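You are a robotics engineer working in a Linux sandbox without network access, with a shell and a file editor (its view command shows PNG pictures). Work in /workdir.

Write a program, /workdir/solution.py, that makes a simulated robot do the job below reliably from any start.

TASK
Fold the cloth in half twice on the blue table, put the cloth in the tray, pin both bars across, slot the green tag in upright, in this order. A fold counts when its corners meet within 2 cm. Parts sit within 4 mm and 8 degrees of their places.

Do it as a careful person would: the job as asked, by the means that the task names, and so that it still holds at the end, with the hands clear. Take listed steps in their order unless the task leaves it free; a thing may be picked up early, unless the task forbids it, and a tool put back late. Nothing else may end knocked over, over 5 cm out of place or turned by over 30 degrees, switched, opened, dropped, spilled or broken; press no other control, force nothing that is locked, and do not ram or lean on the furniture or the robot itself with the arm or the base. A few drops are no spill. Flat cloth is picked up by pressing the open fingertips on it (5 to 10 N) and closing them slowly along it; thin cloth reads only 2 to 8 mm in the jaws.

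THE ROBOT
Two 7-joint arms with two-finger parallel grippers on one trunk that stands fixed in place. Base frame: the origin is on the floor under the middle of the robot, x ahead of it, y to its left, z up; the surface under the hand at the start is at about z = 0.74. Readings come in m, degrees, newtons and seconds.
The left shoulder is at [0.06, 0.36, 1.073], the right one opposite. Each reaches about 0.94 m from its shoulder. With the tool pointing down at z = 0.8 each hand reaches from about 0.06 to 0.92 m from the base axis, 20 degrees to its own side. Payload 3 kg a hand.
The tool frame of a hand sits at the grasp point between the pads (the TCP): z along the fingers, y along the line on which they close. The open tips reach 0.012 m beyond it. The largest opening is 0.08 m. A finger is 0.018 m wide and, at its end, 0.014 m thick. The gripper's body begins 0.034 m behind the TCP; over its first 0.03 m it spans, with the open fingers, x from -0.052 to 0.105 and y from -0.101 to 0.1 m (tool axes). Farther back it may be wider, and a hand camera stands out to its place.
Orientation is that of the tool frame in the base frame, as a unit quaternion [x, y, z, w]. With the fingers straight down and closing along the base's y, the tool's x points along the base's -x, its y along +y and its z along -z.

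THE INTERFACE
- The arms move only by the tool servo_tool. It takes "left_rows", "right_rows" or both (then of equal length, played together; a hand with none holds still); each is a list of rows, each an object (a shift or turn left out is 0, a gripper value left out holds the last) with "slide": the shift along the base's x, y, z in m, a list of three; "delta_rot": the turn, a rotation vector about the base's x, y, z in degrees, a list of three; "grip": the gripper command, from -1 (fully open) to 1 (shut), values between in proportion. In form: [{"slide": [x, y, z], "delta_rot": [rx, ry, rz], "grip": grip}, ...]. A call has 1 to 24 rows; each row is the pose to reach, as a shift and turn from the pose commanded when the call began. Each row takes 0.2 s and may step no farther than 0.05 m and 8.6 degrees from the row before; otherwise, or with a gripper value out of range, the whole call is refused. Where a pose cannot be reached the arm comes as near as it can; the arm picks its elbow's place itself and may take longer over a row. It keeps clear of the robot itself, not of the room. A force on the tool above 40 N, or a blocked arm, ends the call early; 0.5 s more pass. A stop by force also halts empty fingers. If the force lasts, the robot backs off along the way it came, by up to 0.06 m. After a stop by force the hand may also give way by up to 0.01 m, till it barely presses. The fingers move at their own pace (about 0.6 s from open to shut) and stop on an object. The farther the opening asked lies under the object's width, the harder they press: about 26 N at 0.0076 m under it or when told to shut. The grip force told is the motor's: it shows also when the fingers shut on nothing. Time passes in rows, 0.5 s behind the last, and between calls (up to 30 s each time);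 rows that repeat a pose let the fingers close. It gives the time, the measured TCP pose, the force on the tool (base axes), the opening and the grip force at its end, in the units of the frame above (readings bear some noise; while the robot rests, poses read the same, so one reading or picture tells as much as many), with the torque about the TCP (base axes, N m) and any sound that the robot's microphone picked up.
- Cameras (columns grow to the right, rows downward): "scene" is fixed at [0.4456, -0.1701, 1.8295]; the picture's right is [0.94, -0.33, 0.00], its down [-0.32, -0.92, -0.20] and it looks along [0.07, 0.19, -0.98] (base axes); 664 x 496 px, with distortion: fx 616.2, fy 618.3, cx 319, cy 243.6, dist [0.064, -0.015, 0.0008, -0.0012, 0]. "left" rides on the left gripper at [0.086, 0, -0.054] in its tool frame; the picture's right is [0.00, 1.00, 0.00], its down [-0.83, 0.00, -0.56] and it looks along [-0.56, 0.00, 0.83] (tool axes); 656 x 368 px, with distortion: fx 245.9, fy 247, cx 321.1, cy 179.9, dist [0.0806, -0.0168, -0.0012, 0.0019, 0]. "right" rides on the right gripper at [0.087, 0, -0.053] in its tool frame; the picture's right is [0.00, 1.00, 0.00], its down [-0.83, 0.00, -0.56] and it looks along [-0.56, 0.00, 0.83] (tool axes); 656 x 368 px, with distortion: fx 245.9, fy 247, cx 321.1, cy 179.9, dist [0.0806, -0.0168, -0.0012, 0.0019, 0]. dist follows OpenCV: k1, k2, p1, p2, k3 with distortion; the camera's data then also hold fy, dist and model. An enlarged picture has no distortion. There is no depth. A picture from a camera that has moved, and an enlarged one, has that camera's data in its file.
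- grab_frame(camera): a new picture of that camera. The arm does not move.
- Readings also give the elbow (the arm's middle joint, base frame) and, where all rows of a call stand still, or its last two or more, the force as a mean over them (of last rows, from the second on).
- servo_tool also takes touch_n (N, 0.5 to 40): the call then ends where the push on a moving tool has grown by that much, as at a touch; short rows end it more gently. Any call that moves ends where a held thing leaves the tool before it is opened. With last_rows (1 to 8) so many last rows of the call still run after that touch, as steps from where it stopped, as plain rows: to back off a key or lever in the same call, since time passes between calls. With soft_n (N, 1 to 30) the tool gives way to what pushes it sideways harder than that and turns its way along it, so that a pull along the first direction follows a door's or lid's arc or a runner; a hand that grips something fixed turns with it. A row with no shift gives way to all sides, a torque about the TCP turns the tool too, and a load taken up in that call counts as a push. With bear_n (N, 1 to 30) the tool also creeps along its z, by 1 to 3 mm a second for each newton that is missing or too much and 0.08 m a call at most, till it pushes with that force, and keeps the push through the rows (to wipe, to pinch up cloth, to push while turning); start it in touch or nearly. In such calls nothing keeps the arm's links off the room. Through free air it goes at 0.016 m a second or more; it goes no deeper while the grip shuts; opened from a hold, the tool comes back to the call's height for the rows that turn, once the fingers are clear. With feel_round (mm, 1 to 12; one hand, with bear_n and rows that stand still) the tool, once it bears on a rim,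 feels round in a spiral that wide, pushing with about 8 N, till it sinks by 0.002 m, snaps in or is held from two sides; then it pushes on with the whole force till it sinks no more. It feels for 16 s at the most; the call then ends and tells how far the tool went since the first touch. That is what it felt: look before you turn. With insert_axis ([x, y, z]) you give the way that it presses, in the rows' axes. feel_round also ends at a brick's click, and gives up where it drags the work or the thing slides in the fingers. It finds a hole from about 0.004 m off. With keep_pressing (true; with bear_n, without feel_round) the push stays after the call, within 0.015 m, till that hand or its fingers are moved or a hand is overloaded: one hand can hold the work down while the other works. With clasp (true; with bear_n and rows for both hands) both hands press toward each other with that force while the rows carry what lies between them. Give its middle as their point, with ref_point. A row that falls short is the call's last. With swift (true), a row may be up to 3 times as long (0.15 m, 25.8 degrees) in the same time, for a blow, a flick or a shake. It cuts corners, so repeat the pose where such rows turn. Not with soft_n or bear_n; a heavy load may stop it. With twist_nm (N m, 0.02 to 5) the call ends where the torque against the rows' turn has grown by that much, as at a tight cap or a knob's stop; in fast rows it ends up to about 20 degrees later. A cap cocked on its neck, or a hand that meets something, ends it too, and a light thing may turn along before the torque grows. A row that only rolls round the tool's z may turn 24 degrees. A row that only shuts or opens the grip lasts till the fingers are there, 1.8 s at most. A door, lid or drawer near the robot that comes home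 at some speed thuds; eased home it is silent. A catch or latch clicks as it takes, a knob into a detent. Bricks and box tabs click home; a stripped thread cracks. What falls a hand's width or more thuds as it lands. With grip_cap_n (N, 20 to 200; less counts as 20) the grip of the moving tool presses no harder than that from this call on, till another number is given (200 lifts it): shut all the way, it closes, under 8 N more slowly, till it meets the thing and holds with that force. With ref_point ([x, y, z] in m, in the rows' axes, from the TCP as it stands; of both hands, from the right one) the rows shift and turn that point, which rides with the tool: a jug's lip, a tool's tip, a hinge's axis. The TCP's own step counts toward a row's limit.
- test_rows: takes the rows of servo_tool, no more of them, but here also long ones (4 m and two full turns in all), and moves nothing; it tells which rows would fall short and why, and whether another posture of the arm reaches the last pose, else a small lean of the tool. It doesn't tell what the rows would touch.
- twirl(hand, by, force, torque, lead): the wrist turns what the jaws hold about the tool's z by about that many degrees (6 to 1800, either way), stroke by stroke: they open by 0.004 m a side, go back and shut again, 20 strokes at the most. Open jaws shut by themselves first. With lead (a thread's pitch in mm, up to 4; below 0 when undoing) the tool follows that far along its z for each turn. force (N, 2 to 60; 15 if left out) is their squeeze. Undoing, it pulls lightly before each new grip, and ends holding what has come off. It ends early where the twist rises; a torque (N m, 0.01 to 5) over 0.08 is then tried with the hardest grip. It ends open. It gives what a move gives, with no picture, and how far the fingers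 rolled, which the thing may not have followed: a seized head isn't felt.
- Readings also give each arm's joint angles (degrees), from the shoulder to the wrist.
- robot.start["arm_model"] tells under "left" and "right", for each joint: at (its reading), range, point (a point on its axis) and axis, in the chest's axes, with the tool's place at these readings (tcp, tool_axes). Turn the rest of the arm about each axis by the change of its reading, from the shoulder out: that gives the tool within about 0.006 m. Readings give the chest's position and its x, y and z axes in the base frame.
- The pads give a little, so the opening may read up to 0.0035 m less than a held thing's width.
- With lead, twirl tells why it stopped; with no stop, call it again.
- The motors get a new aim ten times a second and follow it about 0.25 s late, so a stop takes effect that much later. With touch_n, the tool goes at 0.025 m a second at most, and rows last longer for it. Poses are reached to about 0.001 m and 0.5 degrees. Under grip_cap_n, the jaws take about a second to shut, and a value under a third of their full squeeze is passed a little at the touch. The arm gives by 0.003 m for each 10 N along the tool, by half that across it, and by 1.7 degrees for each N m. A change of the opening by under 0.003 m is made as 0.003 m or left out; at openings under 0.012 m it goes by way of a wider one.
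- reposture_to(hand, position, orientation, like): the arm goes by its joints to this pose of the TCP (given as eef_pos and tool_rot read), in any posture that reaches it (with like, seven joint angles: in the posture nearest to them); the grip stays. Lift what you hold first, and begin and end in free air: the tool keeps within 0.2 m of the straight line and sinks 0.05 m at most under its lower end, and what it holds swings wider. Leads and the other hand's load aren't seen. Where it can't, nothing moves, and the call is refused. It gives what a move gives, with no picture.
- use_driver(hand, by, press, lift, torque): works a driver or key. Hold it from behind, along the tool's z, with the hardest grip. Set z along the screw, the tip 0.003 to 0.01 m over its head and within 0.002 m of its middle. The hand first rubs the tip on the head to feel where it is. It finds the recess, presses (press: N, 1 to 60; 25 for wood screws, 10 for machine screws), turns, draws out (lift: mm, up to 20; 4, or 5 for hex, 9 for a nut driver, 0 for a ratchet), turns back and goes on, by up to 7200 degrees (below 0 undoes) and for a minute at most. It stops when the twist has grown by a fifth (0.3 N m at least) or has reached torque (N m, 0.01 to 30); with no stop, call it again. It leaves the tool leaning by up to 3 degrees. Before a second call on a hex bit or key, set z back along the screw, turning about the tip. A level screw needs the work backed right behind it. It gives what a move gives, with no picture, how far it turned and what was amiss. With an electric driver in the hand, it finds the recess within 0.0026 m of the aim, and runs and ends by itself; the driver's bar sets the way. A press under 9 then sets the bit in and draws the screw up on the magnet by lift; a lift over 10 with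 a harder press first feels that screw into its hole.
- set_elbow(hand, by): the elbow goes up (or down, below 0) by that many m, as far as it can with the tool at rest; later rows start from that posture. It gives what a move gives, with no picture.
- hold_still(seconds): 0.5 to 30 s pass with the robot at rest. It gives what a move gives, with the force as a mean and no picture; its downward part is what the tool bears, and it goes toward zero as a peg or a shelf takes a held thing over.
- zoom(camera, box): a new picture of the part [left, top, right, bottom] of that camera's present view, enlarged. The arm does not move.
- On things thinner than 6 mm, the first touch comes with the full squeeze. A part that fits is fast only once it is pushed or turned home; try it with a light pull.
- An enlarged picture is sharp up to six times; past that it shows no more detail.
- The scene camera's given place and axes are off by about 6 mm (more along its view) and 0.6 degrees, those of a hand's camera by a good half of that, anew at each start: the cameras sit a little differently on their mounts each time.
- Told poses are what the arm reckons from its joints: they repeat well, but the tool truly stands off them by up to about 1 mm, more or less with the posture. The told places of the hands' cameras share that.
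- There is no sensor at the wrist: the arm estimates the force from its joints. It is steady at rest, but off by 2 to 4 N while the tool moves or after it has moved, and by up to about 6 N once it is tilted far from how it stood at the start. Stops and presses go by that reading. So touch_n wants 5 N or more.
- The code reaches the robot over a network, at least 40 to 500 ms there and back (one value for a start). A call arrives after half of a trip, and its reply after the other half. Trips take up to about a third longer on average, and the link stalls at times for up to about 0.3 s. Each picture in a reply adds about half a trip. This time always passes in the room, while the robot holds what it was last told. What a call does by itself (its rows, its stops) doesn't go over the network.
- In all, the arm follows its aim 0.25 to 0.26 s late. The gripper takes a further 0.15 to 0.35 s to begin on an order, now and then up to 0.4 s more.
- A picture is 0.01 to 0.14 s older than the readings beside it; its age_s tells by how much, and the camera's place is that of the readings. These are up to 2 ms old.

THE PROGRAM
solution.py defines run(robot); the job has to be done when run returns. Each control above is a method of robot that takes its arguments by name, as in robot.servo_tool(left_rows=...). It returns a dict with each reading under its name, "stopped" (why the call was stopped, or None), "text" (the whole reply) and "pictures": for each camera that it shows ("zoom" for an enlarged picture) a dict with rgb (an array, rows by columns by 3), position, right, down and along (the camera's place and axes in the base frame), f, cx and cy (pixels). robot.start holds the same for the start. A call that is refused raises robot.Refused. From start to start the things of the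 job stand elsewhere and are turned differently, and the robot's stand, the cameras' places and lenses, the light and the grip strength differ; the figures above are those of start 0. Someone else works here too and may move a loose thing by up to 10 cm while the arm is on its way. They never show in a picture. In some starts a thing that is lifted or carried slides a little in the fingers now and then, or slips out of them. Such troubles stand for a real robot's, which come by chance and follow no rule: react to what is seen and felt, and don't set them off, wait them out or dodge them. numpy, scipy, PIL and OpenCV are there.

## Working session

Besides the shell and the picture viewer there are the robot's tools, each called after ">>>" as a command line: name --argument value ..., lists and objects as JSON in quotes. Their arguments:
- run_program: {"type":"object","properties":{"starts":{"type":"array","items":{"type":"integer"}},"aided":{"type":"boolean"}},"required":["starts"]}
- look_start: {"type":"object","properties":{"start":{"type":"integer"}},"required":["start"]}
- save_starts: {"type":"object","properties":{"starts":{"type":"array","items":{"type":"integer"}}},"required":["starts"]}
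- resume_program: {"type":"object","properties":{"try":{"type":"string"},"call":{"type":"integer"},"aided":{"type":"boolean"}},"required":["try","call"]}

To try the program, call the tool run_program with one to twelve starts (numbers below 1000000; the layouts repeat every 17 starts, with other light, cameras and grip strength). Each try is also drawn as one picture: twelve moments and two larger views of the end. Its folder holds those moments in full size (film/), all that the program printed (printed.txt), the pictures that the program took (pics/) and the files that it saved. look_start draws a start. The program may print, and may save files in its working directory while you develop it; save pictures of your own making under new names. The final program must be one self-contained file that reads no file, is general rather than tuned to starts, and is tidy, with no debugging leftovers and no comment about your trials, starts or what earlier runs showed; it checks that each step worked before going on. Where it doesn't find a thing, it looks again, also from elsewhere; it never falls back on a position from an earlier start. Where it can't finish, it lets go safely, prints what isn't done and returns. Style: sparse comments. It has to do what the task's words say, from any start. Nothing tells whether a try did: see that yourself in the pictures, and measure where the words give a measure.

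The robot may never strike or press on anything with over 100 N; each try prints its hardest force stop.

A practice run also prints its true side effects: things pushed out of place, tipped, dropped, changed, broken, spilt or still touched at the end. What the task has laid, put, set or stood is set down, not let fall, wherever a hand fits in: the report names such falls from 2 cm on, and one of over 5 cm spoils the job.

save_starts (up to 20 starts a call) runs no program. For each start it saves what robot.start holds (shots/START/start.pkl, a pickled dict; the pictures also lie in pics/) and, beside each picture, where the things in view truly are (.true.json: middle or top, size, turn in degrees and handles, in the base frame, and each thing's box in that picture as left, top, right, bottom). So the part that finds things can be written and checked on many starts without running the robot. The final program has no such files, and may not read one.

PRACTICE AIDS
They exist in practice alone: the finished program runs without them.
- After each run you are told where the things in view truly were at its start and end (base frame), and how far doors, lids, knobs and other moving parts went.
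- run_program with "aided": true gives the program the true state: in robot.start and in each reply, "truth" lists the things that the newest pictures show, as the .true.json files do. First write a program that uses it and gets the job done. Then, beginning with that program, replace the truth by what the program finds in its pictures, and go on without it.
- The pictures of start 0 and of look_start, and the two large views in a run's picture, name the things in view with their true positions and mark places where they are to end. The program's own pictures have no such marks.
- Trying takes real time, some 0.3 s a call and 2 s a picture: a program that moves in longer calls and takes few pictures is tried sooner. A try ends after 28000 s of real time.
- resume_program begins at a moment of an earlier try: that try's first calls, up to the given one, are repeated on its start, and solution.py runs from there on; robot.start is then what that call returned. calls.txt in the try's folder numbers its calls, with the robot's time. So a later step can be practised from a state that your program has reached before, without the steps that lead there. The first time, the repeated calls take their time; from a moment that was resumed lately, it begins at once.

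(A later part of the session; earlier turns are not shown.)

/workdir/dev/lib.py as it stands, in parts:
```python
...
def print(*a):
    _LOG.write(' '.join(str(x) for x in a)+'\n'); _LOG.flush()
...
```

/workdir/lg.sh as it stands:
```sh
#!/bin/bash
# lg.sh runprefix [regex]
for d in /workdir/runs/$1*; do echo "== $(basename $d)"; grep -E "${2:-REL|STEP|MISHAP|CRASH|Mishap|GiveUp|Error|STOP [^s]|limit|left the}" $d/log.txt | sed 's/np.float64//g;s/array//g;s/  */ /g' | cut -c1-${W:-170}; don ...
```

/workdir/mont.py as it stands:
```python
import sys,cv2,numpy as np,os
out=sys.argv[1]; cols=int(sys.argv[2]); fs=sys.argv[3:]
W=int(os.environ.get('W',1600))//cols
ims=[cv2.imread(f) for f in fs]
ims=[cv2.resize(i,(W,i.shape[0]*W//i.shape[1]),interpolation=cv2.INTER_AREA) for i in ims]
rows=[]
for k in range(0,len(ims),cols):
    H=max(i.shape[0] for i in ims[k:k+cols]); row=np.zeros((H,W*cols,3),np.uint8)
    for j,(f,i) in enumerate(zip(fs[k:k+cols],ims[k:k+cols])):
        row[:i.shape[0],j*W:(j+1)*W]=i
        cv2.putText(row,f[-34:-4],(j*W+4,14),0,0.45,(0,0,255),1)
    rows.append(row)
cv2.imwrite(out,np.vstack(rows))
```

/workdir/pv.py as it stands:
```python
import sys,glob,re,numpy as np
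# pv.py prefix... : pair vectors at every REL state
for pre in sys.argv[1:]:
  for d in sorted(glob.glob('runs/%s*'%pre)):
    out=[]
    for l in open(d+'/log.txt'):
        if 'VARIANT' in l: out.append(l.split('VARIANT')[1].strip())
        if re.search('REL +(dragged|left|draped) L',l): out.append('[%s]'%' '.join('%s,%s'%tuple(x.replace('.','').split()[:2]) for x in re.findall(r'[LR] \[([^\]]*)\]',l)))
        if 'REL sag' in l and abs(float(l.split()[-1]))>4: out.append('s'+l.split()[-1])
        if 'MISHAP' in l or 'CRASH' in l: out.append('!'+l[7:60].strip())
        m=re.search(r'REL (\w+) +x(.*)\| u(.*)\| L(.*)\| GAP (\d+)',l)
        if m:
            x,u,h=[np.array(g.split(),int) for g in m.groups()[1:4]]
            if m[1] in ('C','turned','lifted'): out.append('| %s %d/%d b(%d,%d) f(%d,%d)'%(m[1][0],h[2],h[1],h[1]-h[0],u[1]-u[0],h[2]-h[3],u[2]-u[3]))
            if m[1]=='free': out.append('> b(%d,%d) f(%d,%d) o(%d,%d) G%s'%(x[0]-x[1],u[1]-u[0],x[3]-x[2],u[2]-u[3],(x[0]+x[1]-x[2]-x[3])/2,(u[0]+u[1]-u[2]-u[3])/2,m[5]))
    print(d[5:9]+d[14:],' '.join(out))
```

```bash
cd /workdir; python3 pv.py 114 | cut -c1-260; W=150 ./lg.sh 114 "REL (behind|estimate|free|trailed|dragged +x|leg )" | head -230
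```

```text
114_19 {'yaw': 7, 'back': (0, 0.05, 0.11, 0.13), 'n': 5} [-1,4 -5,2] [1,8 -3,3] [3,10 -2,3] | t 195/137 b(10,9) f(-1,0) | C 192/136 b(9,12) f(-1,-3) > b(5,11) f(4,-5) o(-7,-1) G12 | t 178/155 b(14,6) f(-4,6) | C 178/153 b(12,8) f(-4,6) > b(8,8) f(5,-2) o(-14,1
114_25 {'yaw': 7, 'back': (0, 0.03, 0.08, 0.11), 'n': 5} [-3,5 -4,3] [2,7 -2,4] [3,10 -2,3] | t 195/138 b(11,7) f(-2,2) | C 194/137 b(12,6) f(-1,-2) > b(9,7) f(6,-6) o(-7,0) G15 | t 210/122 b(17,4) f(-5,15) | C 208/123 b(18,3) f(-8,17) > b(14,5) f(2,4) o(-9,4)
114_34 {'yaw': 11, 'back': (0, 0.03, 0.08, 0.11), 'n': 5} [-2,2 -3,1] [-1,6 -1,1] [3,8 -1,0] | t 191/134 b(8,9) f(0,-2) | C 193/135 b(6,15) f(1,-2) > b(1,12) f(6,-4) o(-8,-4) G17 | t 195/138 b(9,9) f(-1,2) | C 194/138 b(9,10) f(-2,2) > b(5,11) f(2,-2) o(-9,-4)
114_37 {'yaw': 11, 'back': (0, 0.05, 0.11, 0.13), 'n': 5} [-1,0 -6,-1] !MISHAP lay_out_rod the fingers met something above th [0,4 -1,0] [2,6 -1,-1] | t 189/143 b(8,4) f(4,-7) | C 188/142 b(8,5) f(6,-8) > b(0,10) f(10,-10) o(24,1) G31 | t 209/120 b(10,6) f(-3,
114_38 {'yaw': 7, 'back': (0, 0.05, 0.11, 0.13), 'n': 5} [-3,3 -5,3] [0,9 -1,2] [1,9 -2,3] | t 190/148 b(15,0) f(-1,-2) | C 190/148 b(15,2) f(3,-7) > b(10,3) f(5,-7) o(12,0) G20 | t 192/140 b(21,-3) f(-12,17) | C 192/138 b(20,0) f(-13,21) > b(16,1) f(11,6) o(-
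114_40 {'yaw': 11, 'back': (0, 0.05, 0.11, 0.13), 'n': 5} [-2,3 -4,-1] !MISHAP lay_out_rod stopped in row 5 (right hand): the !MISHAP lay_out_rod stopped in row 4 (right hand): the [1,5 -2,0] [3,6 -2,-1] !MISHAP lift_strip stopped in row 6 (right hand): the [3
114_41 {'yaw': 11, 'back': (0, 0.05, 0.11, 0.13), 'n': 5} [-1,1 -5,-1] [-1,6 -1,-1] [2,8 -1,0] | t 194/136 b(8,7) f(0,0) | C 192/135 b(7,11) f(0,-1) > b(3,12) f(6,-5) o(-7,-2) G15 | t 194/137 b(13,7) f(-3,7) | C 192/135 b(11,10) f(-2,4) > b(5,12) f(2,0) o(-10,
114_45 {'yaw': 7, 'back': (0, 0.05, 0.11, 0.13), 'n': 5} [-1,5 -4,3] [0,8 -1,3] [2,10 -1,3] | t 204/147 b(11,7) f(-2,3) s9.5 | C 194/138 b(11,11) f(-1,-1) > b(4,12) f(6,-5) o(-8,-3) G16 | t 219/164 b(17,4) f(-4,12) s27.0 | C 193/140 b(18,4) f(-6,11) > b(15,5) 
== 114_start19
 218.3 REL leg 195.5
 234.5 REL trailed x -54 -54 -44 -40 | u 189 202 201 206 | L 114 115 114 115 | GAP 22 top 0.867 p23
 234.5 REL behind True 11 side -10
 235.9 REL trailed x -57 -62 -54 -50 | u 193 203 201 206 | L 111 115 114 115 | GAP 15 top 0.867 p24
 235.9 REL behind True 8 side -10
 237.1 REL trailed x -58 -64 -57 -53 | u 193 204 201 206 | L 112 116 115 116 | GAP 14 top 0.867 p25
 237.1 REL behind True 6 side -10
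 237.1 REL dragged x -58 -64 -57 -53 | u 193 204 201 206 | L 112 116 115 116 | GAP 14 top 0.867 p26
 245.8 REL free x -114 -119 -111 -107 | u 198 209 202 207 | L 23 26 27 28 | GAP 12 top 0.781 p27
 245.8 REL estimate 12.0
 277.9 REL leg 179.1
 300.0 REL trailed x -51 -55 -40 -31 | u 182 191 192 193 | L 129 132 130 132 | GAP 24 top 0.887 p34
 300.0 REL behind True 13 side -18
 301.6 REL trailed x -58 -66 -51 -44 | u 185 192 192 193 | L 127 132 130 132 | GAP 22 top 0.887 p35
 301.6 REL behind True 11 side -18
 302.9 REL trailed x -58 -66 -56 -51 | u 186 194 192 194 | L 127 132 130 132 | GAP 15 top 0.887 p36
 302.9 REL behind True 2 side -18
 302.9 REL dragged x -58 -66 -56 -51 | u 186 194 192 194 | L 127 132 130 132 | GAP 15 top 0.887 p37
 315.1 REL free x -92 -100 -84 -79 | u 190 198 192 194 | L 46 49 48 49 | GAP 21 top 0.801 p38
 315.1 REL estimate 14.2
 320.9 REL free x -92 -100 -84 -79 | u 379 387 381 383 | L 46 49 48 49 | GAP 21 top 0.795 p39
 320.9 REL estimate 14.2
== 114_start25
 202.5 REL leg 193.9
 218.4 REL trailed x -50 -55 -45 -39 | u 194 200 200 205 | L 115 118 117 118 | GAP 17 top 0.868 p23
 218.4 REL behind True 10 side -12
 219.8 REL trailed x -53 -60 -53 -47 | u 196 202 200 205 | L 112 117 116 117 | GAP 13 top 0.868 p24
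 219.8 REL behind True 7 side -12
 219.8 REL dragged x -53 -60 -53 -47 | u 196 202 200 205 | L 112 117 116 117 | GAP 13 top 0.868 p25
 228.6 REL free x -113 -122 -113 -107 | u 199 206 200 206 | L 25 27 28 29 | GAP 15 top 0.779 p26
 228.6 REL estimate 10.6
 257.5 REL leg 209.8
 279.1 REL trailed x -44 -58 -40 -38 | u 192 196 192 188 | L 96 102 99 102 | GAP 22 top 0.857 p33
 279.1 REL behind True 14 side -13
 280.7 REL trailed x -47 -61 -54 -52 | u 193 197 192 188 | L 94 102 100 102 | GAP 17 top 0.857 p34
 280.7 REL behind True 4 side -13
 280.7 REL dragged x -47 -61 -54 -52 | u 193 197 192 188 | L 94 102 100 102 | GAP 17 top 0.857 p35
 287.3 REL free x -77 -91 -76 -74 | u 192 197 192 188 | L 44 49 47 49 | GAP 19 top 0.801 p36
 287.3 REL estimate 15.3
 293.1 REL free x -83 -97 -80 -78 | u 381 385 381 377 | L 43 48 46 48 | GAP 21 top 0.786 p37
 293.1 REL estimate 14.8
== 114_start34
 207.5 REL leg 193.0
 222.7 REL trailed x -52 -51 -44 -37 | u 190 203 201 206 | L 118 118 117 118 | GAP 22 top 0.87 p24
 222.7 REL behind True 8 side -12
 222.7 REL dragged x -52 -51 -44 -37 | u 190 203 201 206 | L 118 118 117 118 | GAP 22 top 0.87 p25
 231.8 REL free x -118 -119 -113 -107 | u 192 204 200 204 | L 23 25 27 28 | GAP 17 top 0.782 p26
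 231.8 REL estimate 15.9
 260.2 REL leg 194.5
 281.3 REL trailed x -53 -56 -41 -39 | u 186 196 198 200 | L 114 116 113 116 | GAP 20 top 0.871 p33
 281.3 REL behind True 12 side -11
 282.9 REL trailed x -56 -60 -52 -50 | u 188 198 197 199 | L 114 117 115 117 | GAP 13 top 0.871 p34
 282.9 REL behind True 6 side -11
 282.9 REL dragged x -56 -60 -52 -50 | u 188 198 197 199 | L 114 117 115 117 | GAP 13 top 0.871 p35
 290.4 REL free x -101 -106 -95 -93 | u 189 200 198 200 | L 45 47 48 49 | GAP 14 top 0.802 p36
 290.4 REL estimate 12.5
 296.3 REL free x -101 -106 -94 -92 | u 375 386 387 389 | L 45 47 47 49 | GAP 17 top 0.786 p37
 296.3 REL estimate 14.2
== 114_start37
 232.3 REL leg 185.0
 251.1 REL trailed x -56 -55 -70 -57 | u 189 198 189 200 | L 121 123 125 126 | GAP 17 top 0.88 p25
 251.1 REL behind True 21 side 10
 253.2 REL trailed x -56 -57 -83 -71 | u 189 198 191 201 | L 121 122 125 126 | GAP 27 top 0.881 p26
 253.2 REL behind True 15 side 10
 255.2 REL trailed x -56 -56 -86 -75 | u 189 199 194 203 | L 121 122 124 126 | GAP 31 top 0.881 p27
 255.2 REL behind True 6 side 10
 255.2 REL dragged x -56 -56 -86 -75 | u 189 199 194 203 | L 121 122 124 126 | GAP 31 top 0.881 p28
 265.4 REL free x -101 -101 -130 -120 | u 196 206 195 205 | L 23 25 27 28 | GAP 31 top 0.785 p29
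 265.4 REL estimate 27.4
 293.5 REL leg 208.7
 316.4 REL trailed x -52 -57 -44 -36 | u 201 206 205 208 | L 95 103 102 103 | GAP 21 top 0.853 p34
 316.4 REL behind True 12 side -5
 318.5 REL trailed x -57 -62 -55 -47 | u 202 208 206 208 | L 92 99 102 103 | GAP 16 top 0.854 p35
 318.5 REL behind True 8 side -5
 320.5 REL trailed x -59 -65 -60 -52 | u 203 208 206 208 | L 88 94 102 103 | GAP 17 top 0.853 p36
 320.5 REL behind True 9 side -5
 322.3 REL dragged x -60 -67 -66 -58 | u 203 209 206 208 | L 85 90 102 103 | GAP 19 top 0.853 p37
 330.9 REL free x -102 -105 -100 -92 | u 200 208 204 207 | L 13 15 27 28 | GAP 19 top 0.774 p38
 330.9 REL estimate 5.8
 367.3 REL leg 226.4
 391.2 REL trailed x -47 -60 -44 -36 | u 193 195 195 191 | L 74 83 84 84 | GAP 24 top 0.837 p45
 391.2 REL behind True 16 side -8
 393.4 REL trailed x -51 -66 -59 -51 | u 193 196 195 191 | L 67 68 83 84 | GAP 22 top 0.837 p46
 393.4 REL behind True 16 side -8
 395.6 REL trailed x -52 -68 -72 -64 | u 191 194 194 190 | L 65 66 84 84 | GAP 28 top 0.837 p47
 395.6 REL behind True 5 side -8
 395.6 REL dragged x -52 -67 -72 -64 | u 191 194 194 190 | L 65 66 84 84 | GAP 28 top 0.837 p48
 403.3 REL free x -57 -72 -72 -64 | u 193 196 194 190 | L 38 36 54 54 | GAP 22 top 0.801 p49
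 403.3 REL estimate 18.7
 410.0 REL free x -54 -72 -72 -64 | u 382 386 384 380 | L 38 36 54 54 | GAP 24 top 0.789 p50
 410.0 REL estimate 22.3
== 114_start38
 211.0 REL leg 191.2
 227.3 REL trailed x -61 -62 -55 -50 | u 181 187 188 196 | L 118 120 119 120 | GAP 19 top 0.872 p23
 227.3 REL behind True 19 side 8
 229.4 REL trailed x -60 -69 -74 -69 | u 189 193 189 197 | L 114 118 119 120 | GAP 15 top 0.871 p24
 229.4 REL behind True 9 side 8
 231.0 REL trailed x -61 -70 -79 -74 | u 190 193 189 196 | L 114 118 118 120 | GAP 18 top 0.871 p25
 231.0 REL behind True 8 side 8
 232.7 REL dragged x -61 -71 -82 -77 | u 190 193 188 196 | L 114 117 118 120 | GAP 21 top 0.872 p26
 241.8 REL free x -103 -113 -123 -118 | u 191 194 189 196 | L 23 25 25 28 | GAP 20 top 0.782 p27
 241.8 REL estimate 16.0
 272.5 REL leg 192.0
 297.0 REL trailed x -44 -59 -44 -33 | u 199 199 192 185 | L 112 119 117 119 | GAP 30 top 0.874 p35
 297.0 REL behind True 14 side -7
 298.9 REL trailed x -46 -60 -56 -46 | u 200 200 190 184 | L 110 119 119 119 | GAP 21 top 0.875 p36
 298.9 REL behind True 3 side -7
 298.9 REL dragged x -46 -60 -56 -46 | u 200 200 190 184 | L 110 119 119 119 | GAP 21 top 0.875 p37
 307.2 REL free x -88 -104 -99 -88 | u 200 201 190 184 | L 44 48 49 49 | GAP 23 top 0.803 p38
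 307.2 REL estimate 15.6
 313.6 REL free x -88 -104 -99 -88 | u 390 391 380 374 | L 44 48 49 49 | GAP 23 top 0.784 p39
 313.6 REL estimate 15.6
== 114_start40
 326.3 REL leg 193.3
 344.8 REL trailed x -48 -52 -41 -36 | u 195 204 204 207 | L 115 118 116 118 | GAP 17 top 0.871 p31
 344.8 REL behind True 8 side -10
 344.8 REL dragged x -48 -52 -41 -36 | u 195 204 204 207 | L 115 118 116 118 | GAP 17 top 0.871 p32
 356.0 REL free x -113 -119 -111 -106 | u 196 205 203 206 | L 23 26 27 28 | GAP 13 top 0.783 p33
 356.0 REL estimate 11.9
 390.3 REL leg 197.1
 412.1 REL leg 196.4
 437.9 REL trailed x -45 -61 -38 -36 | u 200 202 208 208 | L 106 114 111 114 | GAP 26 top 0.877 p44
 437.9 REL behind True 17 side -8
 440.3 REL trailed x -50 -66 -54 -52 | u 199 202 207 207 | L 105 115 112 115 | GAP 19 top 0.877 p45
 440.3 REL behind True 7 side -8
 440.3 REL dragged x -50 -66 -54 -52 | u 199 202 207 207 | L 105 115 112 115 | GAP 19 top 0.877 p46
 449.6 REL free x -85 -103 -90 -88 | u 200 204 207 207 | L 45 48 48 50 | GAP 19 top 0.801 p47
 449.6 REL estimate 18.5
 456.5 REL free x -85 -104 -91 -89 | u 390 394 397 397 | L 44 47 47 49 | GAP 20 top 0.801 p48
 456.5 REL estimate 18.5
== 114_start41
 216.5 REL leg 192.4
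 236.3 REL trailed x -48 -50 -43 -36 | u 190 202 200 205 | L 117 119 118 119 | GAP 19 top 0.873 p23
 236.3 REL behind True 8 side -8
 238.2 REL trailed x -52 -55 -50 -43 | u 191 203 200 205 | L 116 119 118 119 | GAP 17 top 0.873 p24
 238.2 REL behind True 7 side -8
 238.2 REL dragged x -52 -55 -50 -43 | u 191 203 200 205 | L 116 119 118 119 | GAP 17 top 0.873 p25
 248.9 REL free x -114 -117 -111 -105 | u 195 207 201 206 | L 23 25 27 28 | GAP 15 top 0.778 p26
 248.9 REL estimate 9.3
 283.7 REL leg 193.7
 308.6 REL trailed x -47 -49 -41 -39 | u 183 197 195 196 | L 115 117 115 117 | GAP 15 top 0.873 p33
 308.6 REL behind True 6 side -5
 308.6 REL dragged x -47 -49 -41 -39 | u 183 197 195 196 | L 115 117 115 117 | GAP 15 top 0.873 p34
 318.1 REL free x -101 -106 -94 -92 | u 186 198 196 196 | L 45 47 47 49 | GAP 14 top 0.801 p35
 318.1 REL estimate 13.1
 324.9 REL free x -100 -105 -93 -91 | u 375 387 385 385 | L 44 47 47 49 | GAP 14 top 0.766 p36
 324.9 REL estimate 13.5
== 114_start45
 199.8 REL leg 194.6
 214.7 REL trailed x -51 -53 -45 -40 | u 193 206 204 209 | L 114 116 116 116 | GAP 20 top 0.866 p24
 214.7 REL behind True 8 side -8
 214.7 REL dragged x -51 -53 -45 -40 | u 193 206 204 209 | L 114 116 116 116 | GAP 20 top 0.866 p25
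 223.7 REL free x -116 -120 -113 -107 | u 197 209 204 209 | L 23 25 27 28 | GAP 16 top 0.773 p26
 223.7 REL estimate 11.2
 254.7 REL leg 195.8
 275.5 REL trailed x -49 -56 -41 -37 | u 197 202 205 205 | L 112 115 113 115 | GAP 19 top 0.87 p34
 275.5 REL behind True 12 side -12
 277.1 REL trailed x -53 -66 -53 -49 | u 200 205 205 205 | L 110 115 113 115 | GAP 17 top 0.87 p35
 277.1 REL behind True 11 side -12
 278.4 REL trailed x -55 -67 -60 -57 | u 202 207 204 204 | L 108 115 114 116 | GAP 15 top 0.87 p36
 278.4 REL behind True 5 side -12
 278.4 REL dragged x -54 -67 -60 -57 | u 202 207 204 204 | L 108 115 114 116 | GAP 16 top 0.87 p37
 286.2 REL free x -89 -104 -94 -90 | u 203 208 204 204 | L 44 46 47 49 | GAP 16 top 0.799 p38
 286.2 REL estimate 15.6
 291.9 REL free x -89 -104 -93 -89 | u 392 397 394 394 | L 44 46 47 49 | GAP 16 top 0.768 p39
 291.9 REL estimate 15.6
```

```bash
cd /workdir; cat lg.sh seg.sh; ls runs | tail -12; W=170 ./seg.sh 114_start37 228 256 | grep -v " mv " ; W=170 ./seg.sh 114_start38 208 233 | grep -v " mv "; W=170 ./seg.sh 114_start41 214 240 | grep -v " mv "
```

```text
#!/bin/bash
# lg.sh runprefix [regex]
for d in /workdir/runs/$1*; do echo "== $(basename $d)"; grep -E "${2:-REL|STEP|MISHAP|CRASH|Mishap|GiveUp|Error|STOP [^s]|limit|left the}" $d/log.txt | sed 's/np.float64//g;s/array//g;s/  */ /g' | cut -c1-${W:-170}; done
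#!/bin/bash
# seg.sh run t0 t1 [filter-out]
awk -v a=$2 -v b=$3 '$1>=a && $1<=b' /workdir/runs/$1/log.txt | grep -vE "${4:-hole score|hem mark|end width|^ *[0-9.]* bar 0|rod score|^ *[0-9.]* tray 0}" | sed 's/np.float64//g;s/array//g;s/  */ /g;s/\[ /[/g' | cut -c1-${W:-170}
113_start38
113_start40
113_start41
113_start45
114_start19
114_start25
114_start34
114_start37
114_start38
114_start40
114_start41
114_start45
 228.4 pic 022_lz
 228.4 REL A x -29 -24 15 17 | u 184 188 197 204 | L 135 144 190 185 | GAP 72 top 1.002 p22
 232.3 pic 023_lz
 232.3 REL leg 185.0
 239.2 pic 024_lz
 239.2 REL C x -18 -13 14 15 | u 186 191 201 209 | L 134 142 188 182 | GAP 65 top 1.008 p24
 239.2 REL back 186.6
 244.9 REL drag x -17 -8 -39 -29 | u 186 190 199 209 | L 135 142 169 169 | GAP 43 top 0.923 p24
 246.7 pic 025_lz
 246.7 REL hover x -22 -10 -12 -1 | u 188 196 199 208 | L 133 139 170 170 | GAP 47 top 0.924 p25
 246.7 REL hem [[-1.0, 206.0], [-12.0, 198.0]]
 251.1 REL trailed x -56 -55 -70 -57 | u 189 198 189 200 | L 121 123 125 126 | GAP 17 top 0.88 p25
 251.1 pic 026_lz
 251.1 BACK [[0.49700026887839377, 0.035488214043046556, 0.741], [0.48582654179395457, 0.027053297147043985, 0.741]] 0.74
 251.1 REL behind True 21 side 10
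 253.2 REL trailed x -56 -57 -83 -71 | u 189 198 191 201 | L 121 122 125 126 | GAP 27 top 0.881 p26
 253.2 pic 027_lz
 253.2 BACK [[0.49700026887839377, 0.035488214043046556, 0.741], [0.48582654179395457, 0.027053297147043985, 0.741]] 0.74
 253.2 REL behind True 15 side 10
 255.2 REL trailed x -56 -56 -86 -75 | u 189 199 194 203 | L 121 122 124 126 | GAP 31 top 0.881 p27
 255.2 pic 028_lz
 255.2 BACK [[0.49700026887839377, 0.035488214043046556, 0.741], [0.48582654179395457, 0.027053297147043985, 0.741]] 0.74
 255.2 REL behind True 6 side 10
 255.2 REL dragged x -56 -56 -86 -75 | u 189 199 194 203 | L 121 122 124 126 | GAP 31 top 0.881 p28
 211.0 pic 021_lz
 211.0 REL leg 191.2
 216.4 pic 022_lz
 216.4 REL C x -19 -8 12 35 | u 180 182 193 200 | L 133 148 190 187 | GAP 79 top 1.006 p22
 216.4 REL back 183.4
 221.6 REL drag x -18 -1 -25 -17 | u 178 184 193 201 | L 132 146 171 171 | GAP 45 top 0.923 p22
 223.3 pic 023_lz
 223.3 REL hover x -18 -0 -1 6 | u 178 184 192 199 | L 131 146 171 171 | GAP 51 top 0.924 p23
 223.3 REL hem [[5.0, 200.0], [-2.0, 194.0]]
 227.3 REL trailed x -61 -62 -55 -50 | u 181 187 188 196 | L 118 120 119 120 | GAP 19 top 0.872 p23
 227.3 pic 024_lz
 227.3 BACK [[0.49319411368352867, 0.08349817048983639, 0.741], [0.48559276344392277, 0.07749988118914046, 0.741]] 0.74
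 227.3 REL behind True 19 side 8
 229.4 REL trailed x -60 -69 -74 -69 | u 189 193 189 197 | L 114 118 119 120 | GAP 15 top 0.871 p24
 229.4 pic 025_lz
 229.4 BACK [[0.49319411368352867, 0.08349817048983639, 0.741], [0.48559276344392277, 0.07749988118914046, 0.741]] 0.74
 229.4 REL behind True 9 side 8
 231.0 REL trailed x -61 -70 -79 -74 | u 190 193 189 196 | L 114 118 118 120 | GAP 18 top 0.871 p25
 231.0 pic 026_lz
 231.0 BACK [[0.49319411368352867, 0.08349817048983639, 0.741], [0.48559276344392277, 0.07749988118914046, 0.741]] 0.74
 231.0 REL behind True 8 side 8
 232.7 REL dragged x -61 -71 -82 -77 | u 190 193 188 196 | L 114 117 118 120 | GAP 21 top 0.872 p26
 216.5 pic 021_lz
 216.5 REL leg 192.4
 224.2 pic 022_lz
 224.2 REL C x -16 -13 17 19 | u 190 201 196 197 | L 128 135 192 192 | GAP 74 top 1.007 p22
 224.2 REL back 197.8
 229.8 REL drag x -14 -11 -36 -26 | u 189 201 192 197 | L 127 134 172 172 | GAP 50 top 0.926 p22
 231.6 pic 023_lz
 231.6 REL hover x -23 -20 -8 -0 | u 188 201 192 197 | L 127 134 172 172 | GAP 51 top 0.926 p23
 231.6 REL hem [[-2.0, 197.0], [-11.0, 193.0]]
 236.3 REL trailed x -48 -50 -43 -36 | u 190 202 200 205 | L 117 119 118 119 | GAP 19 top 0.873 p23
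 236.3 pic 024_lz
 236.3 BACK [[0.4868749854848583, 0.026412892400072944, 0.741], [0.4784522240879511, 0.02246104593914234, 0.741]] 0.74
 236.3 REL behind True 8 side -8
 238.2 REL trailed x -52 -55 -50 -43 | u 191 203 200 205 | L 116 119 118 119 | GAP 17 top 0.873 p24
 238.2 pic 025_lz
 238.2 BACK [[0.4868749854848583, 0.026412892400072944, 0.741], [0.4784522240879511, 0.02246104593914234, 0.741]] 0.74
 238.2 REL behind True 7 side -8
 238.2 REL dragged x -52 -55 -50 -43 | u 191 203 200 205 | L 116 119 118 119 | GAP 17 top 0.873 p25
```

```bash
cd /workdir; ls runs/114_start37/*.png | head -30 | xargs -n1 basename | tr '\n' ' '; W=1500 python3 mont.py view/b.png 4 runs/114_start37/021_l.png runs/114_start37/022_lz.png runs/114_start37/025_lz.png runs/114_start37/026_lz.png runs/114_start38/019_l.png runs/114_start38/020_lz.png runs/114_start38/023_lz.png runs/114_start38/024_lz.png runs/114_start41/019_l.png runs/114_start41/020_lz.png runs/114_start41/023_lz.png runs/114_start41/024_lz.png; W=200 ./lg.sh 114 "REL (strip miss|draped|dragged L|turned)" | cut -c1-150
```

```text
001_s.png 002_l.png 003_l.png 004_l.png 005_r.png 006_r.png 007_r.png 008_l.png 009_r.png 010_r.png 011_r.png 012_r.png 013_r.png 014_r.png 015_l.png 016_r.png 017_r.png 018_l.png 019_r.png 020_r.png 021_l.png 022_lz.png 023_lz.png 024_lz.png 025_lz.png 026_lz.png 027_lz.png 028_lz.png 029_lz.png 030_l.png == 114_start19
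 84.0 REL draped L [-1. 4. -1.] R [-5. 2. -2.] from rod None top 0.756
 130.7 REL strip miss [126.6 11.2] yaw 0.5
 150.2 REL draped L [ 1. 8. -2.] R [-3. 3. -2.] from rod [111. -27. -14.] top 0.771
 163.9 REL strip miss [ 2.6 -2.5] yaw 0.5
 179.1 REL dragged L [ 3. 10. -2.] R [-2. 3. -2.] from rod [111. -27. -14.] top 0.764
 205.9 REL turned x -21 -13 13 23 | u 190 199 189 189 | L 127 137 195 196 | GAP 82 top 1.001 p18
 268.5 REL turned x -26 -20 7 16 | u 180 186 186 180 | L 141 155 178 182 | GAP 59 top 1.001 p28
== 114_start25
 68.0 REL draped L [-3. 5. -1.] R [-4. 3. -2.] from rod None top 0.756
 114.5 REL strip miss [125.7 7.4] yaw -0.6
 133.3 REL draped L [ 2. 7. -2.] R [-2. 4. -1.] from rod [111. -19. -14.] top 0.771
 147.1 REL strip miss [2.1 3.1] yaw 0.2
 162.5 REL dragged L [ 3. 10. -2.] R [-2. 3. -2.] from rod [111. -19. -14.] top 0.766
 190.0 REL turned x -20 -11 16 18 | u 191 198 190 188 | L 127 138 195 197 | GAP 80 top 1.001 p18
 248.2 REL turned x -22 -19 11 20 | u 187 191 185 170 | L 105 122 210 215 | GAP 119 top 1.002 p27
== 114_start34
 78.7 REL draped L [-2. 2. -1.] R [-3. 1. -2.] from rod None top 0.755
 120.9 REL strip miss [127.3 10.4] yaw -0.1
 141.2 REL draped L [-1. 6. -2.] R [-1. 1. -2.] from rod [111. -25. -14.] top 0.77
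 153.5 REL strip miss [ 3.4 -3.1] yaw 0.7
 168.8 REL dragged L [ 3. 8. -2.] R [-1. 0. -2.] from rod [111. -25. -14.] top 0.765
 194.7 REL turned x -21 -11 16 24 | u 192 201 192 194 | L 126 134 191 191 | GAP 79 top 1.003 p18
 251.1 REL turned x -23 -21 15 17 | u 184 193 187 185 | L 129 138 195 196 | GAP 78 top 1.0 p27
== 114_start37
 73.2 REL draped L [-1. 0. -1.] R [-6. -1. -1.] from rod None top 0.757
 138.3 REL strip miss [128.2 8.6] yaw 0.3
 161.2 REL draped L [ 0. 4. -2.] R [-1. 0. -1.] from rod [110. -22. -14.] top 0.77
 174.5 REL strip miss [2.4 2.5] yaw 0.5
 190.8 REL dragged L [ 2. 6. -2.] R [-1. -1. -1.] from rod [110. -22. -14.] top 0.764
 219.2 REL turned x -29 -24 15 17 | u 184 188 196 203 | L 135 143 189 185 | GAP 71 top 1.003 p20
 280.5 REL turned x -22 -20 16 21 | u 197 203 201 195 | L 110 120 209 212 | GAP 111 top 1.002 p29
 355.8 REL turned x -26 -26 16 22 | u 191 192 190 173 | L 90 109 226 237 | GAP 156 top 0.998 p39
== 114_start38
 74.5 REL draped L [-3. 3. -1.] R [-5. 3. -2.] from rod None top 0.756
 121.4 REL strip miss [128.7 7.1] yaw 0.3
 142.8 REL draped L [ 0. 9. -2.] R [-1. 2. -2.] from rod [111. -23. -14.] top 0.771
 155.4 REL strip miss [1.1 0.3] yaw -0.8
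 172.6 REL dragged L [ 1. 9. -2.] R [-2. 3. -2.] from rod [110. -26. -14.] top 0.766
 198.3 REL turned x -25 -21 16 18 | u 181 181 194 196 | L 133 148 190 191 | GAP 74 top 1.001 p18
 262.1 REL turned x -28 -26 6 24 | u 194 191 195 178 | L 119 140 192 204 | GAP 101 top 1.002 p28
== 114_start40
 81.5 REL draped L [-2. 3. -1.] R [-4. -1. -1.] from rod None top 0.757
 168.0 REL strip miss [125.3 14.1] yaw -0.8
 195.9 REL draped L [ 1. 5. -2.] R [-2. 0. -2.] from rod [109. -20. -14.] top 0.771
 210.5 REL strip miss [1.4 3.6] yaw 0.8
 230.4 REL dragged L [ 3. 6. -2.] R [-2. -1. -2.] from rod [109. -21. -14.] top 0.765
 260.5 REL strip miss [5.3 1.1] yaw 1.7
 277.5 REL dragged L [ 3. 7. -2.] R [-2. -1. -2.] from rod [115. -22. -14.] top 0.779
 312.1 REL turned x -23 -12 13 20 | u 192 201 193 190 | L 126 136 194 195 | GAP 81 top 1.002 p26
 378.5 REL turned x -25 -19 10 22 | u 194 198 192 179 | L 120 136 193 198 | GAP 92 top 1.002 p34
== 114_start41
 74.0 REL draped L [-1. 1. -1.] R [-5. -1. -1.] from rod None top 0.757
 122.2 REL strip miss [125.4 8.2] yaw -0.3
 145.0 REL draped L [-1. 6. -2.] R [-1. -1. -1.] from rod [111. -24. -14.] top 0.771
 158.6 REL strip miss [2.5 0.5] yaw 0.2
 176.3 REL dragged L [ 2. 8. -2.] R [-1. 0. -1.] from rod [111. -24. -14.] top 0.766
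 203.4 REL turned x -23 -15 12 21 | u 192 199 193 193 | L 128 136 194 194 | GAP 79 top 1.002 p18
 272.3 REL turned x -24 -17 10 19 | u 183 190 187 180 | L 124 137 194 197 | GAP 85 top 1.002 p27
== 114_start45
 72.3 REL draped L [-1. 5. -1.] R [-4. 3. -2.] from rod None top 0.756
 113.7 REL strip miss [130.4 6.1] yaw 0.0
 134.9 REL draped L [ 0. 8. -2.] R [-1. 3. -2.] from rod [111. -25. -14.] top 0.771
 147.2 REL strip miss [4.2 1.5] yaw 1.5
 161.6 REL dragged L [ 2. 10. -2.] R [-1. 3. -2.] from rod [112. -23. -14.] top 0.765
 187.0 REL turned x -22 -13 12 21 | u 190 197 186 183 | L 136 147 204 206 | GAP 82 top 0.997 p18
 243.1 REL turned x -24 -20 9 24 | u 179 183 169 157 | L 147 164 219 223 | GAP 93 top 0.989 p27
```

View /workdir/view/b.png

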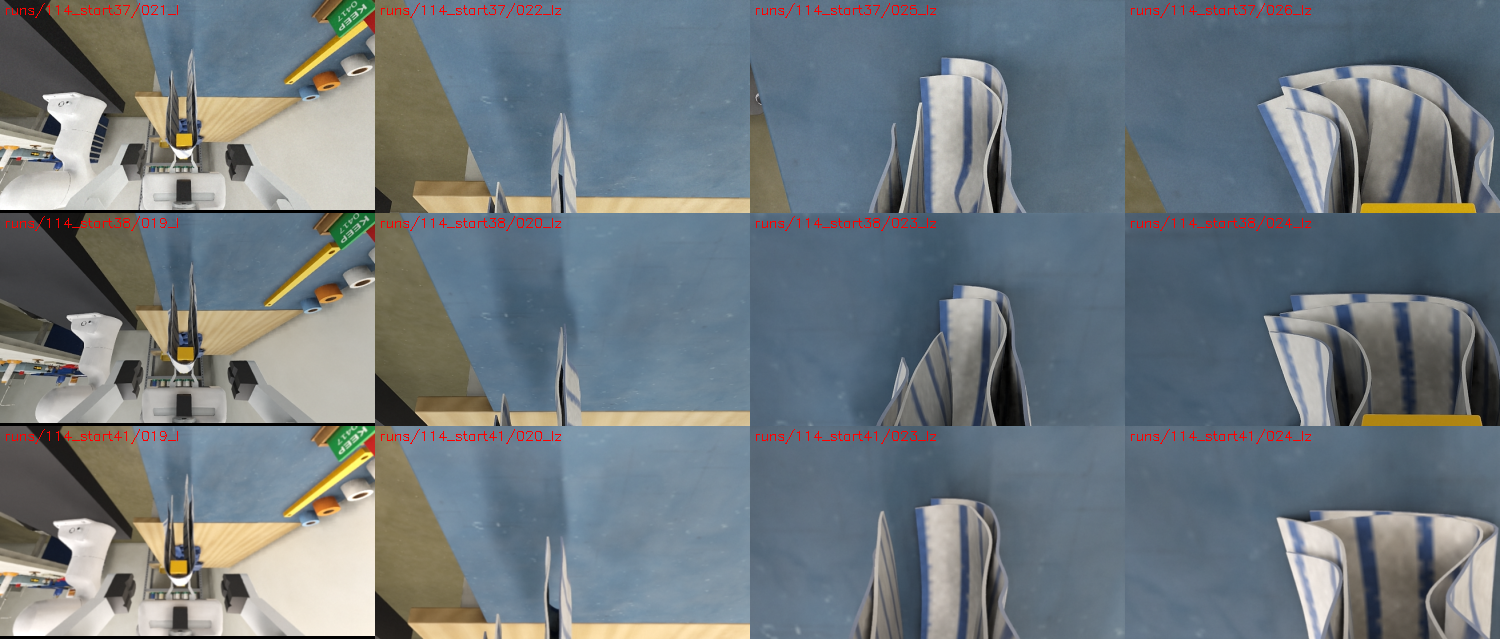

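```bash
cd /workdir; cat > t_odd.py <<'E'
import glob,re,sys
for d in sorted(glob.glob('/workdir/runs/*_start*')):
    n=int(d.split('/')[-1].split('_')[0])
    if n<int(sys.argv[1]): continue
    try: L=open(d+'/log.txt').read().split('\n')
    except: continue
    out=[]
    for l in L:
        m=re.search(r'REL (C|free) +x(.*)\| u(.*)\| L(.*)\| GAP (\d+)',l)
        if m:
            x,u,Ln=[list(map(float,m[i].split())) for i in (2,3,4)]
            if m[1]=='C': out.append('%d/%d sk%+d'%(Ln[2],Ln[1],(u[2]+u[3]-u[0]-u[1])/2))
            else: out.append('G%s'%m[5])
        if 'REL dragged L' in l: out.append('stroke')
        if 'RESUMED' in l: out.append('R')
    if out: print(d.split('/')[-1],' '.join(out))
E
python3 t_odd.py 100
```

```text
100_start85 192/138 sk+6 G14 194/140 sk-6 G20 G19
100_start87 208/122 sk-2 G24 253/76 sk-21 G79 254/254 sk-5
100_start88 193/138 sk+5 G19 192/136 sk-4 G16 G17
100_start89 194/137 sk-2 G20 192/137 sk-2 G26 195/138 sk+2 G25 195/139 sk+5 G23 194/136 sk+7 G22
100_start93 194/139 sk-6 G20 209/123 sk+1 G23 209/123 sk-2 G24
100_start94 209/122 sk+1 G21 223/108 sk-5 G31 238/91 sk-18 G42
100_start95 191/134 sk+1 G14 207/120 sk-4 G17 206/119 sk-3 G19 G18
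101_start111 195/140 sk+1 G13 100/98 sk-1 G16 G16
101_start112 196/140 sk-6 G22 99/98 sk-9 G82 99/102 sk-34 G31 98/99 sk-5 G68 98/99 sk-15 G72
101_start113 191/134 sk+2 G19 102/102 sk-1 G40 102/105 sk-19 G32 102/102 sk-4 G21 103/103 sk+9 G40
101_start114 195/139 sk+4 G15 100/99 sk-5 G35 97/99 sk-15 G46 98/101 sk-18 G51 96/100 sk-24 G64 G64
101_start115 190/136 sk+6 G18 106/105 sk-5 G26 104/104 sk+1 G30 104/104 sk-6 G46 104/107 sk-17 G41
101_start92 191/136 sk+5 G26 100/102 sk-7 G51 100/77 sk-28 G71 100/60 sk-30 G75 100/63 sk-17
102_start112 R
103_start115 R
104_start112 R
105_start116 194/138 sk+4 G18 207/117 sk-6 G14 G15
105_start117 196/142 sk-3 G26 194/137 sk-1 G25 197/141 sk-7 G24 193/137 sk-6 G26 G26
105_start118 192/137 sk+2 G14 208/122 sk+2 G22 224/108 sk-5 G21
105_start119 192/137 sk+3 G14 192/135 sk-4 G14 G14
105_start121 191/134 sk+2 G18 194/140 sk-7 G27 192/135 sk+0 G22 196/136 sk+0 G26 193/136 sk+5 G33 G33
105_start122 189/151 sk-18 G33 192/136 sk-12 G18 193/137 sk-15 G17 G17
105_start123 193/139 sk+1 G17 194/137 sk-10 G22 194/136 sk+5 G35 G35
107_start20 176/151 sk+5
107_start23 190/137 sk+1
107_start24 193/138 sk-5
107_start27 193/137 sk+5
107_start34 192/136 sk-7
108_start20 stroke 191/154 sk-29
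108_start21 stroke 192/136 sk+0
108_start24 stroke 192/136 sk+1
109_start24 R
110_start24 R stroke 193/137 sk-6
111_start24 R stroke 192/136 sk-2
112_start24 R 190/134 sk+2
113_start34 193/136 sk-9
113_start37 194/137 sk-6 G15 194/140 sk-1 G18 G18
113_start38 192/135 sk-2 G13 194/138 sk-7 G19 194/136 sk-3 G14 G15
113_start40 193/137 sk-6
113_start41 191/135 sk-2 G15 192/136 sk-14 G20 193/138 sk-11 G17 G16
114_start19 stroke 192/136 sk+0 G12 178/153 sk-4 G21 G21
114_start25 stroke 194/137 sk-4 G15 208/123 sk-11 G19 G21
114_start34 stroke 193/135 sk+0 G17 194/138 sk-3 G14 G17
114_start37 stroke 188/142 sk+16 G31 207/120 sk+1 G19 224/110 sk-5 G22 G24
114_start38 stroke 190/148 sk+15 G20 192/138 sk-8 G23 G23
114_start40 stroke stroke 191/135 sk-2 G13 194/140 sk-5 G19 G20
114_start41 stroke 192/135 sk+1 G15 192/135 sk+1 G14 G14
114_start45 stroke 194/138 sk+0 G16 193/140 sk-5 G16 G16
```

```bash
cd /workdir; for s in 111 113 114; do echo == $s; grep -E "REL (C|free|laid|pushed|turned|A|drag|hover|trailed|dragged|leg|low|up|[a-z]+ +x)" runs/101_start$s/log.txt | sed 's/  */ /g' | cut -c1-140 | head -24; done; ls -la src_bak*/e_job.py
```

```text
== 111
 196.6 REL turned x -22 -14 14 23 | u 181 189 178 175 | L 148 160 217 219 | GAP 84 top 0.991 p20
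 206.5 REL A x -21 -13 14 21 | u 196 206 199 196 | L 128 139 197 199 | GAP 82 top 1.0 p23
 209.8 REL leg 196.4
 216.7 REL C x -17 -13 10 16 | u 195 204 200 201 | L 128 140 195 197 | GAP 77 top 1.003 p24
 221.4 REL drag x -15 -9 -40 -33 | u 195 205 198 203 | L 129 140 177 177 | GAP 54 top 0.925 p24
 223.1 REL hover x -11 -10 -11 -5 | u 195 205 199 203 | L 128 139 176 176 | GAP 49 top 0.924 p25
 227.0 REL trailed x -55 -55 -43 -38 | u 195 206 199 203 | L 113 115 114 115 | GAP 19 top 0.865 p25
 228.8 REL trailed x -57 -64 -60 -55 | u 202 211 204 208 | L 109 114 114 114 | GAP 12 top 0.862 p26
 230.3 REL dragged x -52 -60 -65 -60 | u 204 214 207 212 | L 109 113 113 114 | GAP 14 top 0.862 p27
 233.4 REL laid x -85 -94 -95 -90 | u 206 216 208 212 | L 48 50 52 53 | GAP 14 top 0.803 p27
 238.7 REL free x -92 -100 -102 -97 | u 206 216 208 212 | L 18 20 22 23 | GAP 13 top 0.792 p28
 248.0 REL raised x -38 -46 -48 -43 | u 205 215 208 211 | L 96 98 100 101 | GAP 13 top 0.846 p29
 266.2 REL C x -39 -47 -49 -44 | u 206 216 208 212 | L 96 98 100 101 | GAP 13 top 0.848 p30
 270.0 REL lifted x -24 -21 -1 9 | u 192 205 198 207 | L 144 157 181 183 | GAP 53 top 1.021 p30
 280.3 REL drag x -18 -14 -19 -7 | u 192 205 198 207 | L 145 158 176 176 | GAP 36 top 0.926 p31
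 281.9 REL hover x -16 -12 9 18 | u 192 205 198 207 | L 146 158 176 176 | GAP 48 top 0.926 p32
 285.6 REL trailed x -74 -81 -49 -37 | u 196 207 197 207 | L 112 114 114 114 | GAP 44 top 0.865 p32
 287.4 REL trailed x -79 -87 -68 -56 | u 199 209 197 207 | L 113 115 115 115 | GAP 31 top 0.865 p33
 289.5 REL dragged x -74 -81 -86 -78 | u 207 219 204 213 | L 109 111 113 114 | GAP 16 top 0.864 p34
 292.3 REL laid x -77 -85 -87 -79 | u 207 219 203 212 | L 64 66 68 69 | GAP 16 top 0.815 p34
 296.6 REL free x -77 -85 -87 -79 | u 208 220 204 213 | L 64 67 68 69 | GAP 16 top 0.813 p35
 302.5 REL free x -76 -84 -86 -78 | u 398 410 394 403 | L 63 66 67 68 | GAP 16 top 0.801 p36
== 113
 182.8 REL turned x -29 -24 14 18 | u 195 195 190 200 | L 125 135 193 195 | GAP 84 top 1.007 p18
 191.1 REL A x -29 -24 14 18 | u 195 195 190 200 | L 125 135 194 194 | GAP 84 top 1.006 p20
 194.6 REL leg 193.1
 200.3 REL C x -23 -19 11 18 | u 195 196 192 204 | L 124 134 191 193 | GAP 81 top 1.007 p21
 205.1 REL drag x -22 -16 -34 -31 | u 196 197 188 202 | L 124 135 172 173 | GAP 50 top 0.925 p21
 206.8 REL hover x -21 -17 -10 -7 | u 195 196 188 202 | L 125 135 172 173 | GAP 50 top 0.925 p22
 210.7 REL trailed x -49 -54 -46 -43 | u 198 198 189 203 | L 114 118 116 118 | GAP 14 top 0.87 p22
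 212.7 REL trailed x -45 -51 -60 -57 | u 202 203 192 206 | L 112 116 116 118 | GAP 18 top 0.87 p23
 214.3 REL dragged x -39 -45 -58 -55 | u 203 205 198 211 | L 112 115 116 118 | GAP 20 top 0.871 p24
 217.7 REL laid x -81 -88 -98 -95 | u 207 208 199 212 | L 48 50 50 53 | GAP 19 top 0.808 p24
 223.5 REL free x -90 -97 -107 -104 | u 206 207 197 211 | L 18 20 20 23 | GAP 19 top 0.795 p25
 233.7 REL raised x -34 -38 -49 -46 | u 205 207 198 212 | L 99 102 102 104 | GAP 17 top 0.854 p26
 248.1 REL C x -34 -38 -49 -46 | u 205 207 198 212 | L 99 102 102 104 | GAP 17 top 0.855 p27
 252.0 REL lifted x -25 -22 -9 7 | u 196 200 190 208 | L 114 120 206 207 | GAP 99 top 1.026 p27
 262.8 REL drag x -24 -21 -59 -49 | u 196 199 180 202 | L 114 120 173 173 | GAP 70 top 0.929 p28
 264.5 REL hover x -26 -23 -32 -25 | u 196 199 182 203 | L 114 120 171 173 | GAP 59 top 0.929 p29
 268.9 REL trailed x -31 -32 -49 -41 | u 197 200 182 203 | L 111 115 114 117 | GAP 25 top 0.874 p29
 270.7 REL trailed x -35 -36 -57 -49 | u 194 197 170 191 | L 112 117 115 118 | GAP 34 top 0.874 p30
 270.7 REL dragged x -35 -36 -57 -49 | u 194 197 170 191 | L 112 117 115 118 | GAP 34 top 0.874 p31
 274.6 REL laid x -80 -80 -105 -97 | u 199 201 170 191 | L 47 49 46 49 | GAP 40 top 0.806 p31
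 279.1 REL free x -81 -81 -106 -98 | u 199 201 170 191 | L 47 49 46 49 | GAP 40 top 0.806 p32
 283.4 REL raised x -33 -31 -56 -48 | u 198 200 169 190 | L 105 106 103 106 | GAP 40 top 0.859 p32
 296.4 REL C x -33 -31 -56 -48 | u 199 201 170 191 | L 105 105 102 105 | GAP 40 top 0.86 p33
 300.1 REL lifted x -28 -24 -2 7 | u 196 198 188 204 | L 119 124 210 211 | GAP 99 top 1.024 p33
== 114
 240.5 REL turned x -32 -26 10 25 | u 182 185 182 190 | L 137 149 203 206 | GAP 90 top 1.001 p24
 250.9 REL A x -31 -26 9 25 | u 187 192 191 199 | L 128 141 194 197 | GAP 90 top 1.005 p27
 254.6 REL leg 196.7
 260.4 REL C x -33 -33 11 28 | u 192 192 192 201 | L 125 139 195 197 | GAP 95 top 1.004 p28
 265.2 REL drag x -30 -30 -37 -31 | u 193 195 187 196 | L 126 140 177 177 | GAP 52 top 0.927 p28
 266.9 REL hover x -27 -26 -15 -9 | u 195 196 190 198 | L 125 139 176 176 | GAP 54 top 0.927 p29
 271.1 REL trailed x -57 -66 -49 -43 | u 195 196 190 198 | L 112 115 114 115 | GAP 23 top 0.865 p29
 273.5 REL trailed x -61 -71 -72 -66 | u 200 202 192 200 | L 109 114 114 114 | GAP 14 top 0.864 p30
 275.1 REL dragged x -56 -67 -70 -64 | u 201 204 195 202 | L 109 113 114 114 | GAP 16 top 0.864 p31
 278.2 REL laid x -79 -91 -92 -86 | u 203 207 196 203 | L 48 50 52 53 | GAP 15 top 0.805 p31
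 284.0 REL free x -86 -97 -99 -92 | u 202 206 195 203 | L 17 19 21 22 | GAP 15 top 0.807 p32
 294.1 REL raised x -37 -46 -47 -41 | u 202 206 195 203 | L 97 100 101 101 | GAP 13 top 0.854 p33
 307.9 REL C x -38 -47 -48 -42 | u 202 206 195 203 | L 96 99 100 100 | GAP 13 top 0.853 p34
 311.8 REL lifted x -29 -29 5 8 | u 189 199 192 210 | L 121 125 211 205 | GAP 96 top 1.027 p34
 322.6 REL drag x -27 -27 -57 -51 | u 190 200 191 211 | L 121 125 177 177 | GAP 64 top 0.933 p35
 324.3 REL hover x -25 -26 -33 -27 | u 190 200 191 210 | L 121 125 176 177 | GAP 59 top 0.933 p36
 328.9 REL trailed x -50 -53 -46 -41 | u 190 200 189 210 | L 113 115 114 115 | GAP 22 top 0.87 p36
 330.7 REL trailed x -52 -53 -59 -54 | u 192 202 186 206 | L 111 113 114 115 | GAP 21 top 0.87 p37
 332.8 REL dragged x -52 -53 -72 -67 | u 192 202 174 194 | L 111 114 112 115 | GAP 34 top 0.871 p38
 336.0 REL laid x -79 -78 -97 -92 | u 194 203 174 194 | L 45 48 47 50 | GAP 35 top 0.811 p38
 340.3 REL free x -77 -77 -96 -91 | u 194 203 174 194 | L 45 48 47 50 | GAP 35 top 0.813 p39
 344.2 REL raised x -32 -32 -51 -46 | u 195 204 175 195 | L 96 99 97 100 | GAP 35 top 0.852 p39
 360.8 REL C x -36 -34 -53 -47 | u 195 203 173 194 | L 97 99 97 100 | GAP 36 top 0.856 p41
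 364.5 REL lifted x -30 -29 2 12 | u 191 200 198 218 | L 118 121 207 203 | GAP 99 top 1.025 p41
-rw-r--r-- 1 agent agent  9233 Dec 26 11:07 src_bak1/e_job.py
-rw-r--r-- 1 agent agent 20506 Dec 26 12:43 src_bak2/e_job.py
-rw-r--r-- 1 agent agent 23602 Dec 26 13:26 src_bak3/e_job.py
-rw-r--r-- 1 agent agent 26864 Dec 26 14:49 src_bak4/e_job.py
-rw-r--r-- 1 agent agent 32769 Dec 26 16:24 src_bak5/e_job.py
-rw-r--r-- 1 agent agent 34114 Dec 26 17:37 src_bak6/e_job.py
-rw-r--r-- 1 agent agent 36113 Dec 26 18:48 src_bak7/e_job.py
-rw-r--r-- 1 agent agent 36339 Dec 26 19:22 src_bak8/e_job.py
-rw-r--r-- 1 agent agent 36234 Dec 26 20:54 src_bak9/e_job.py
```

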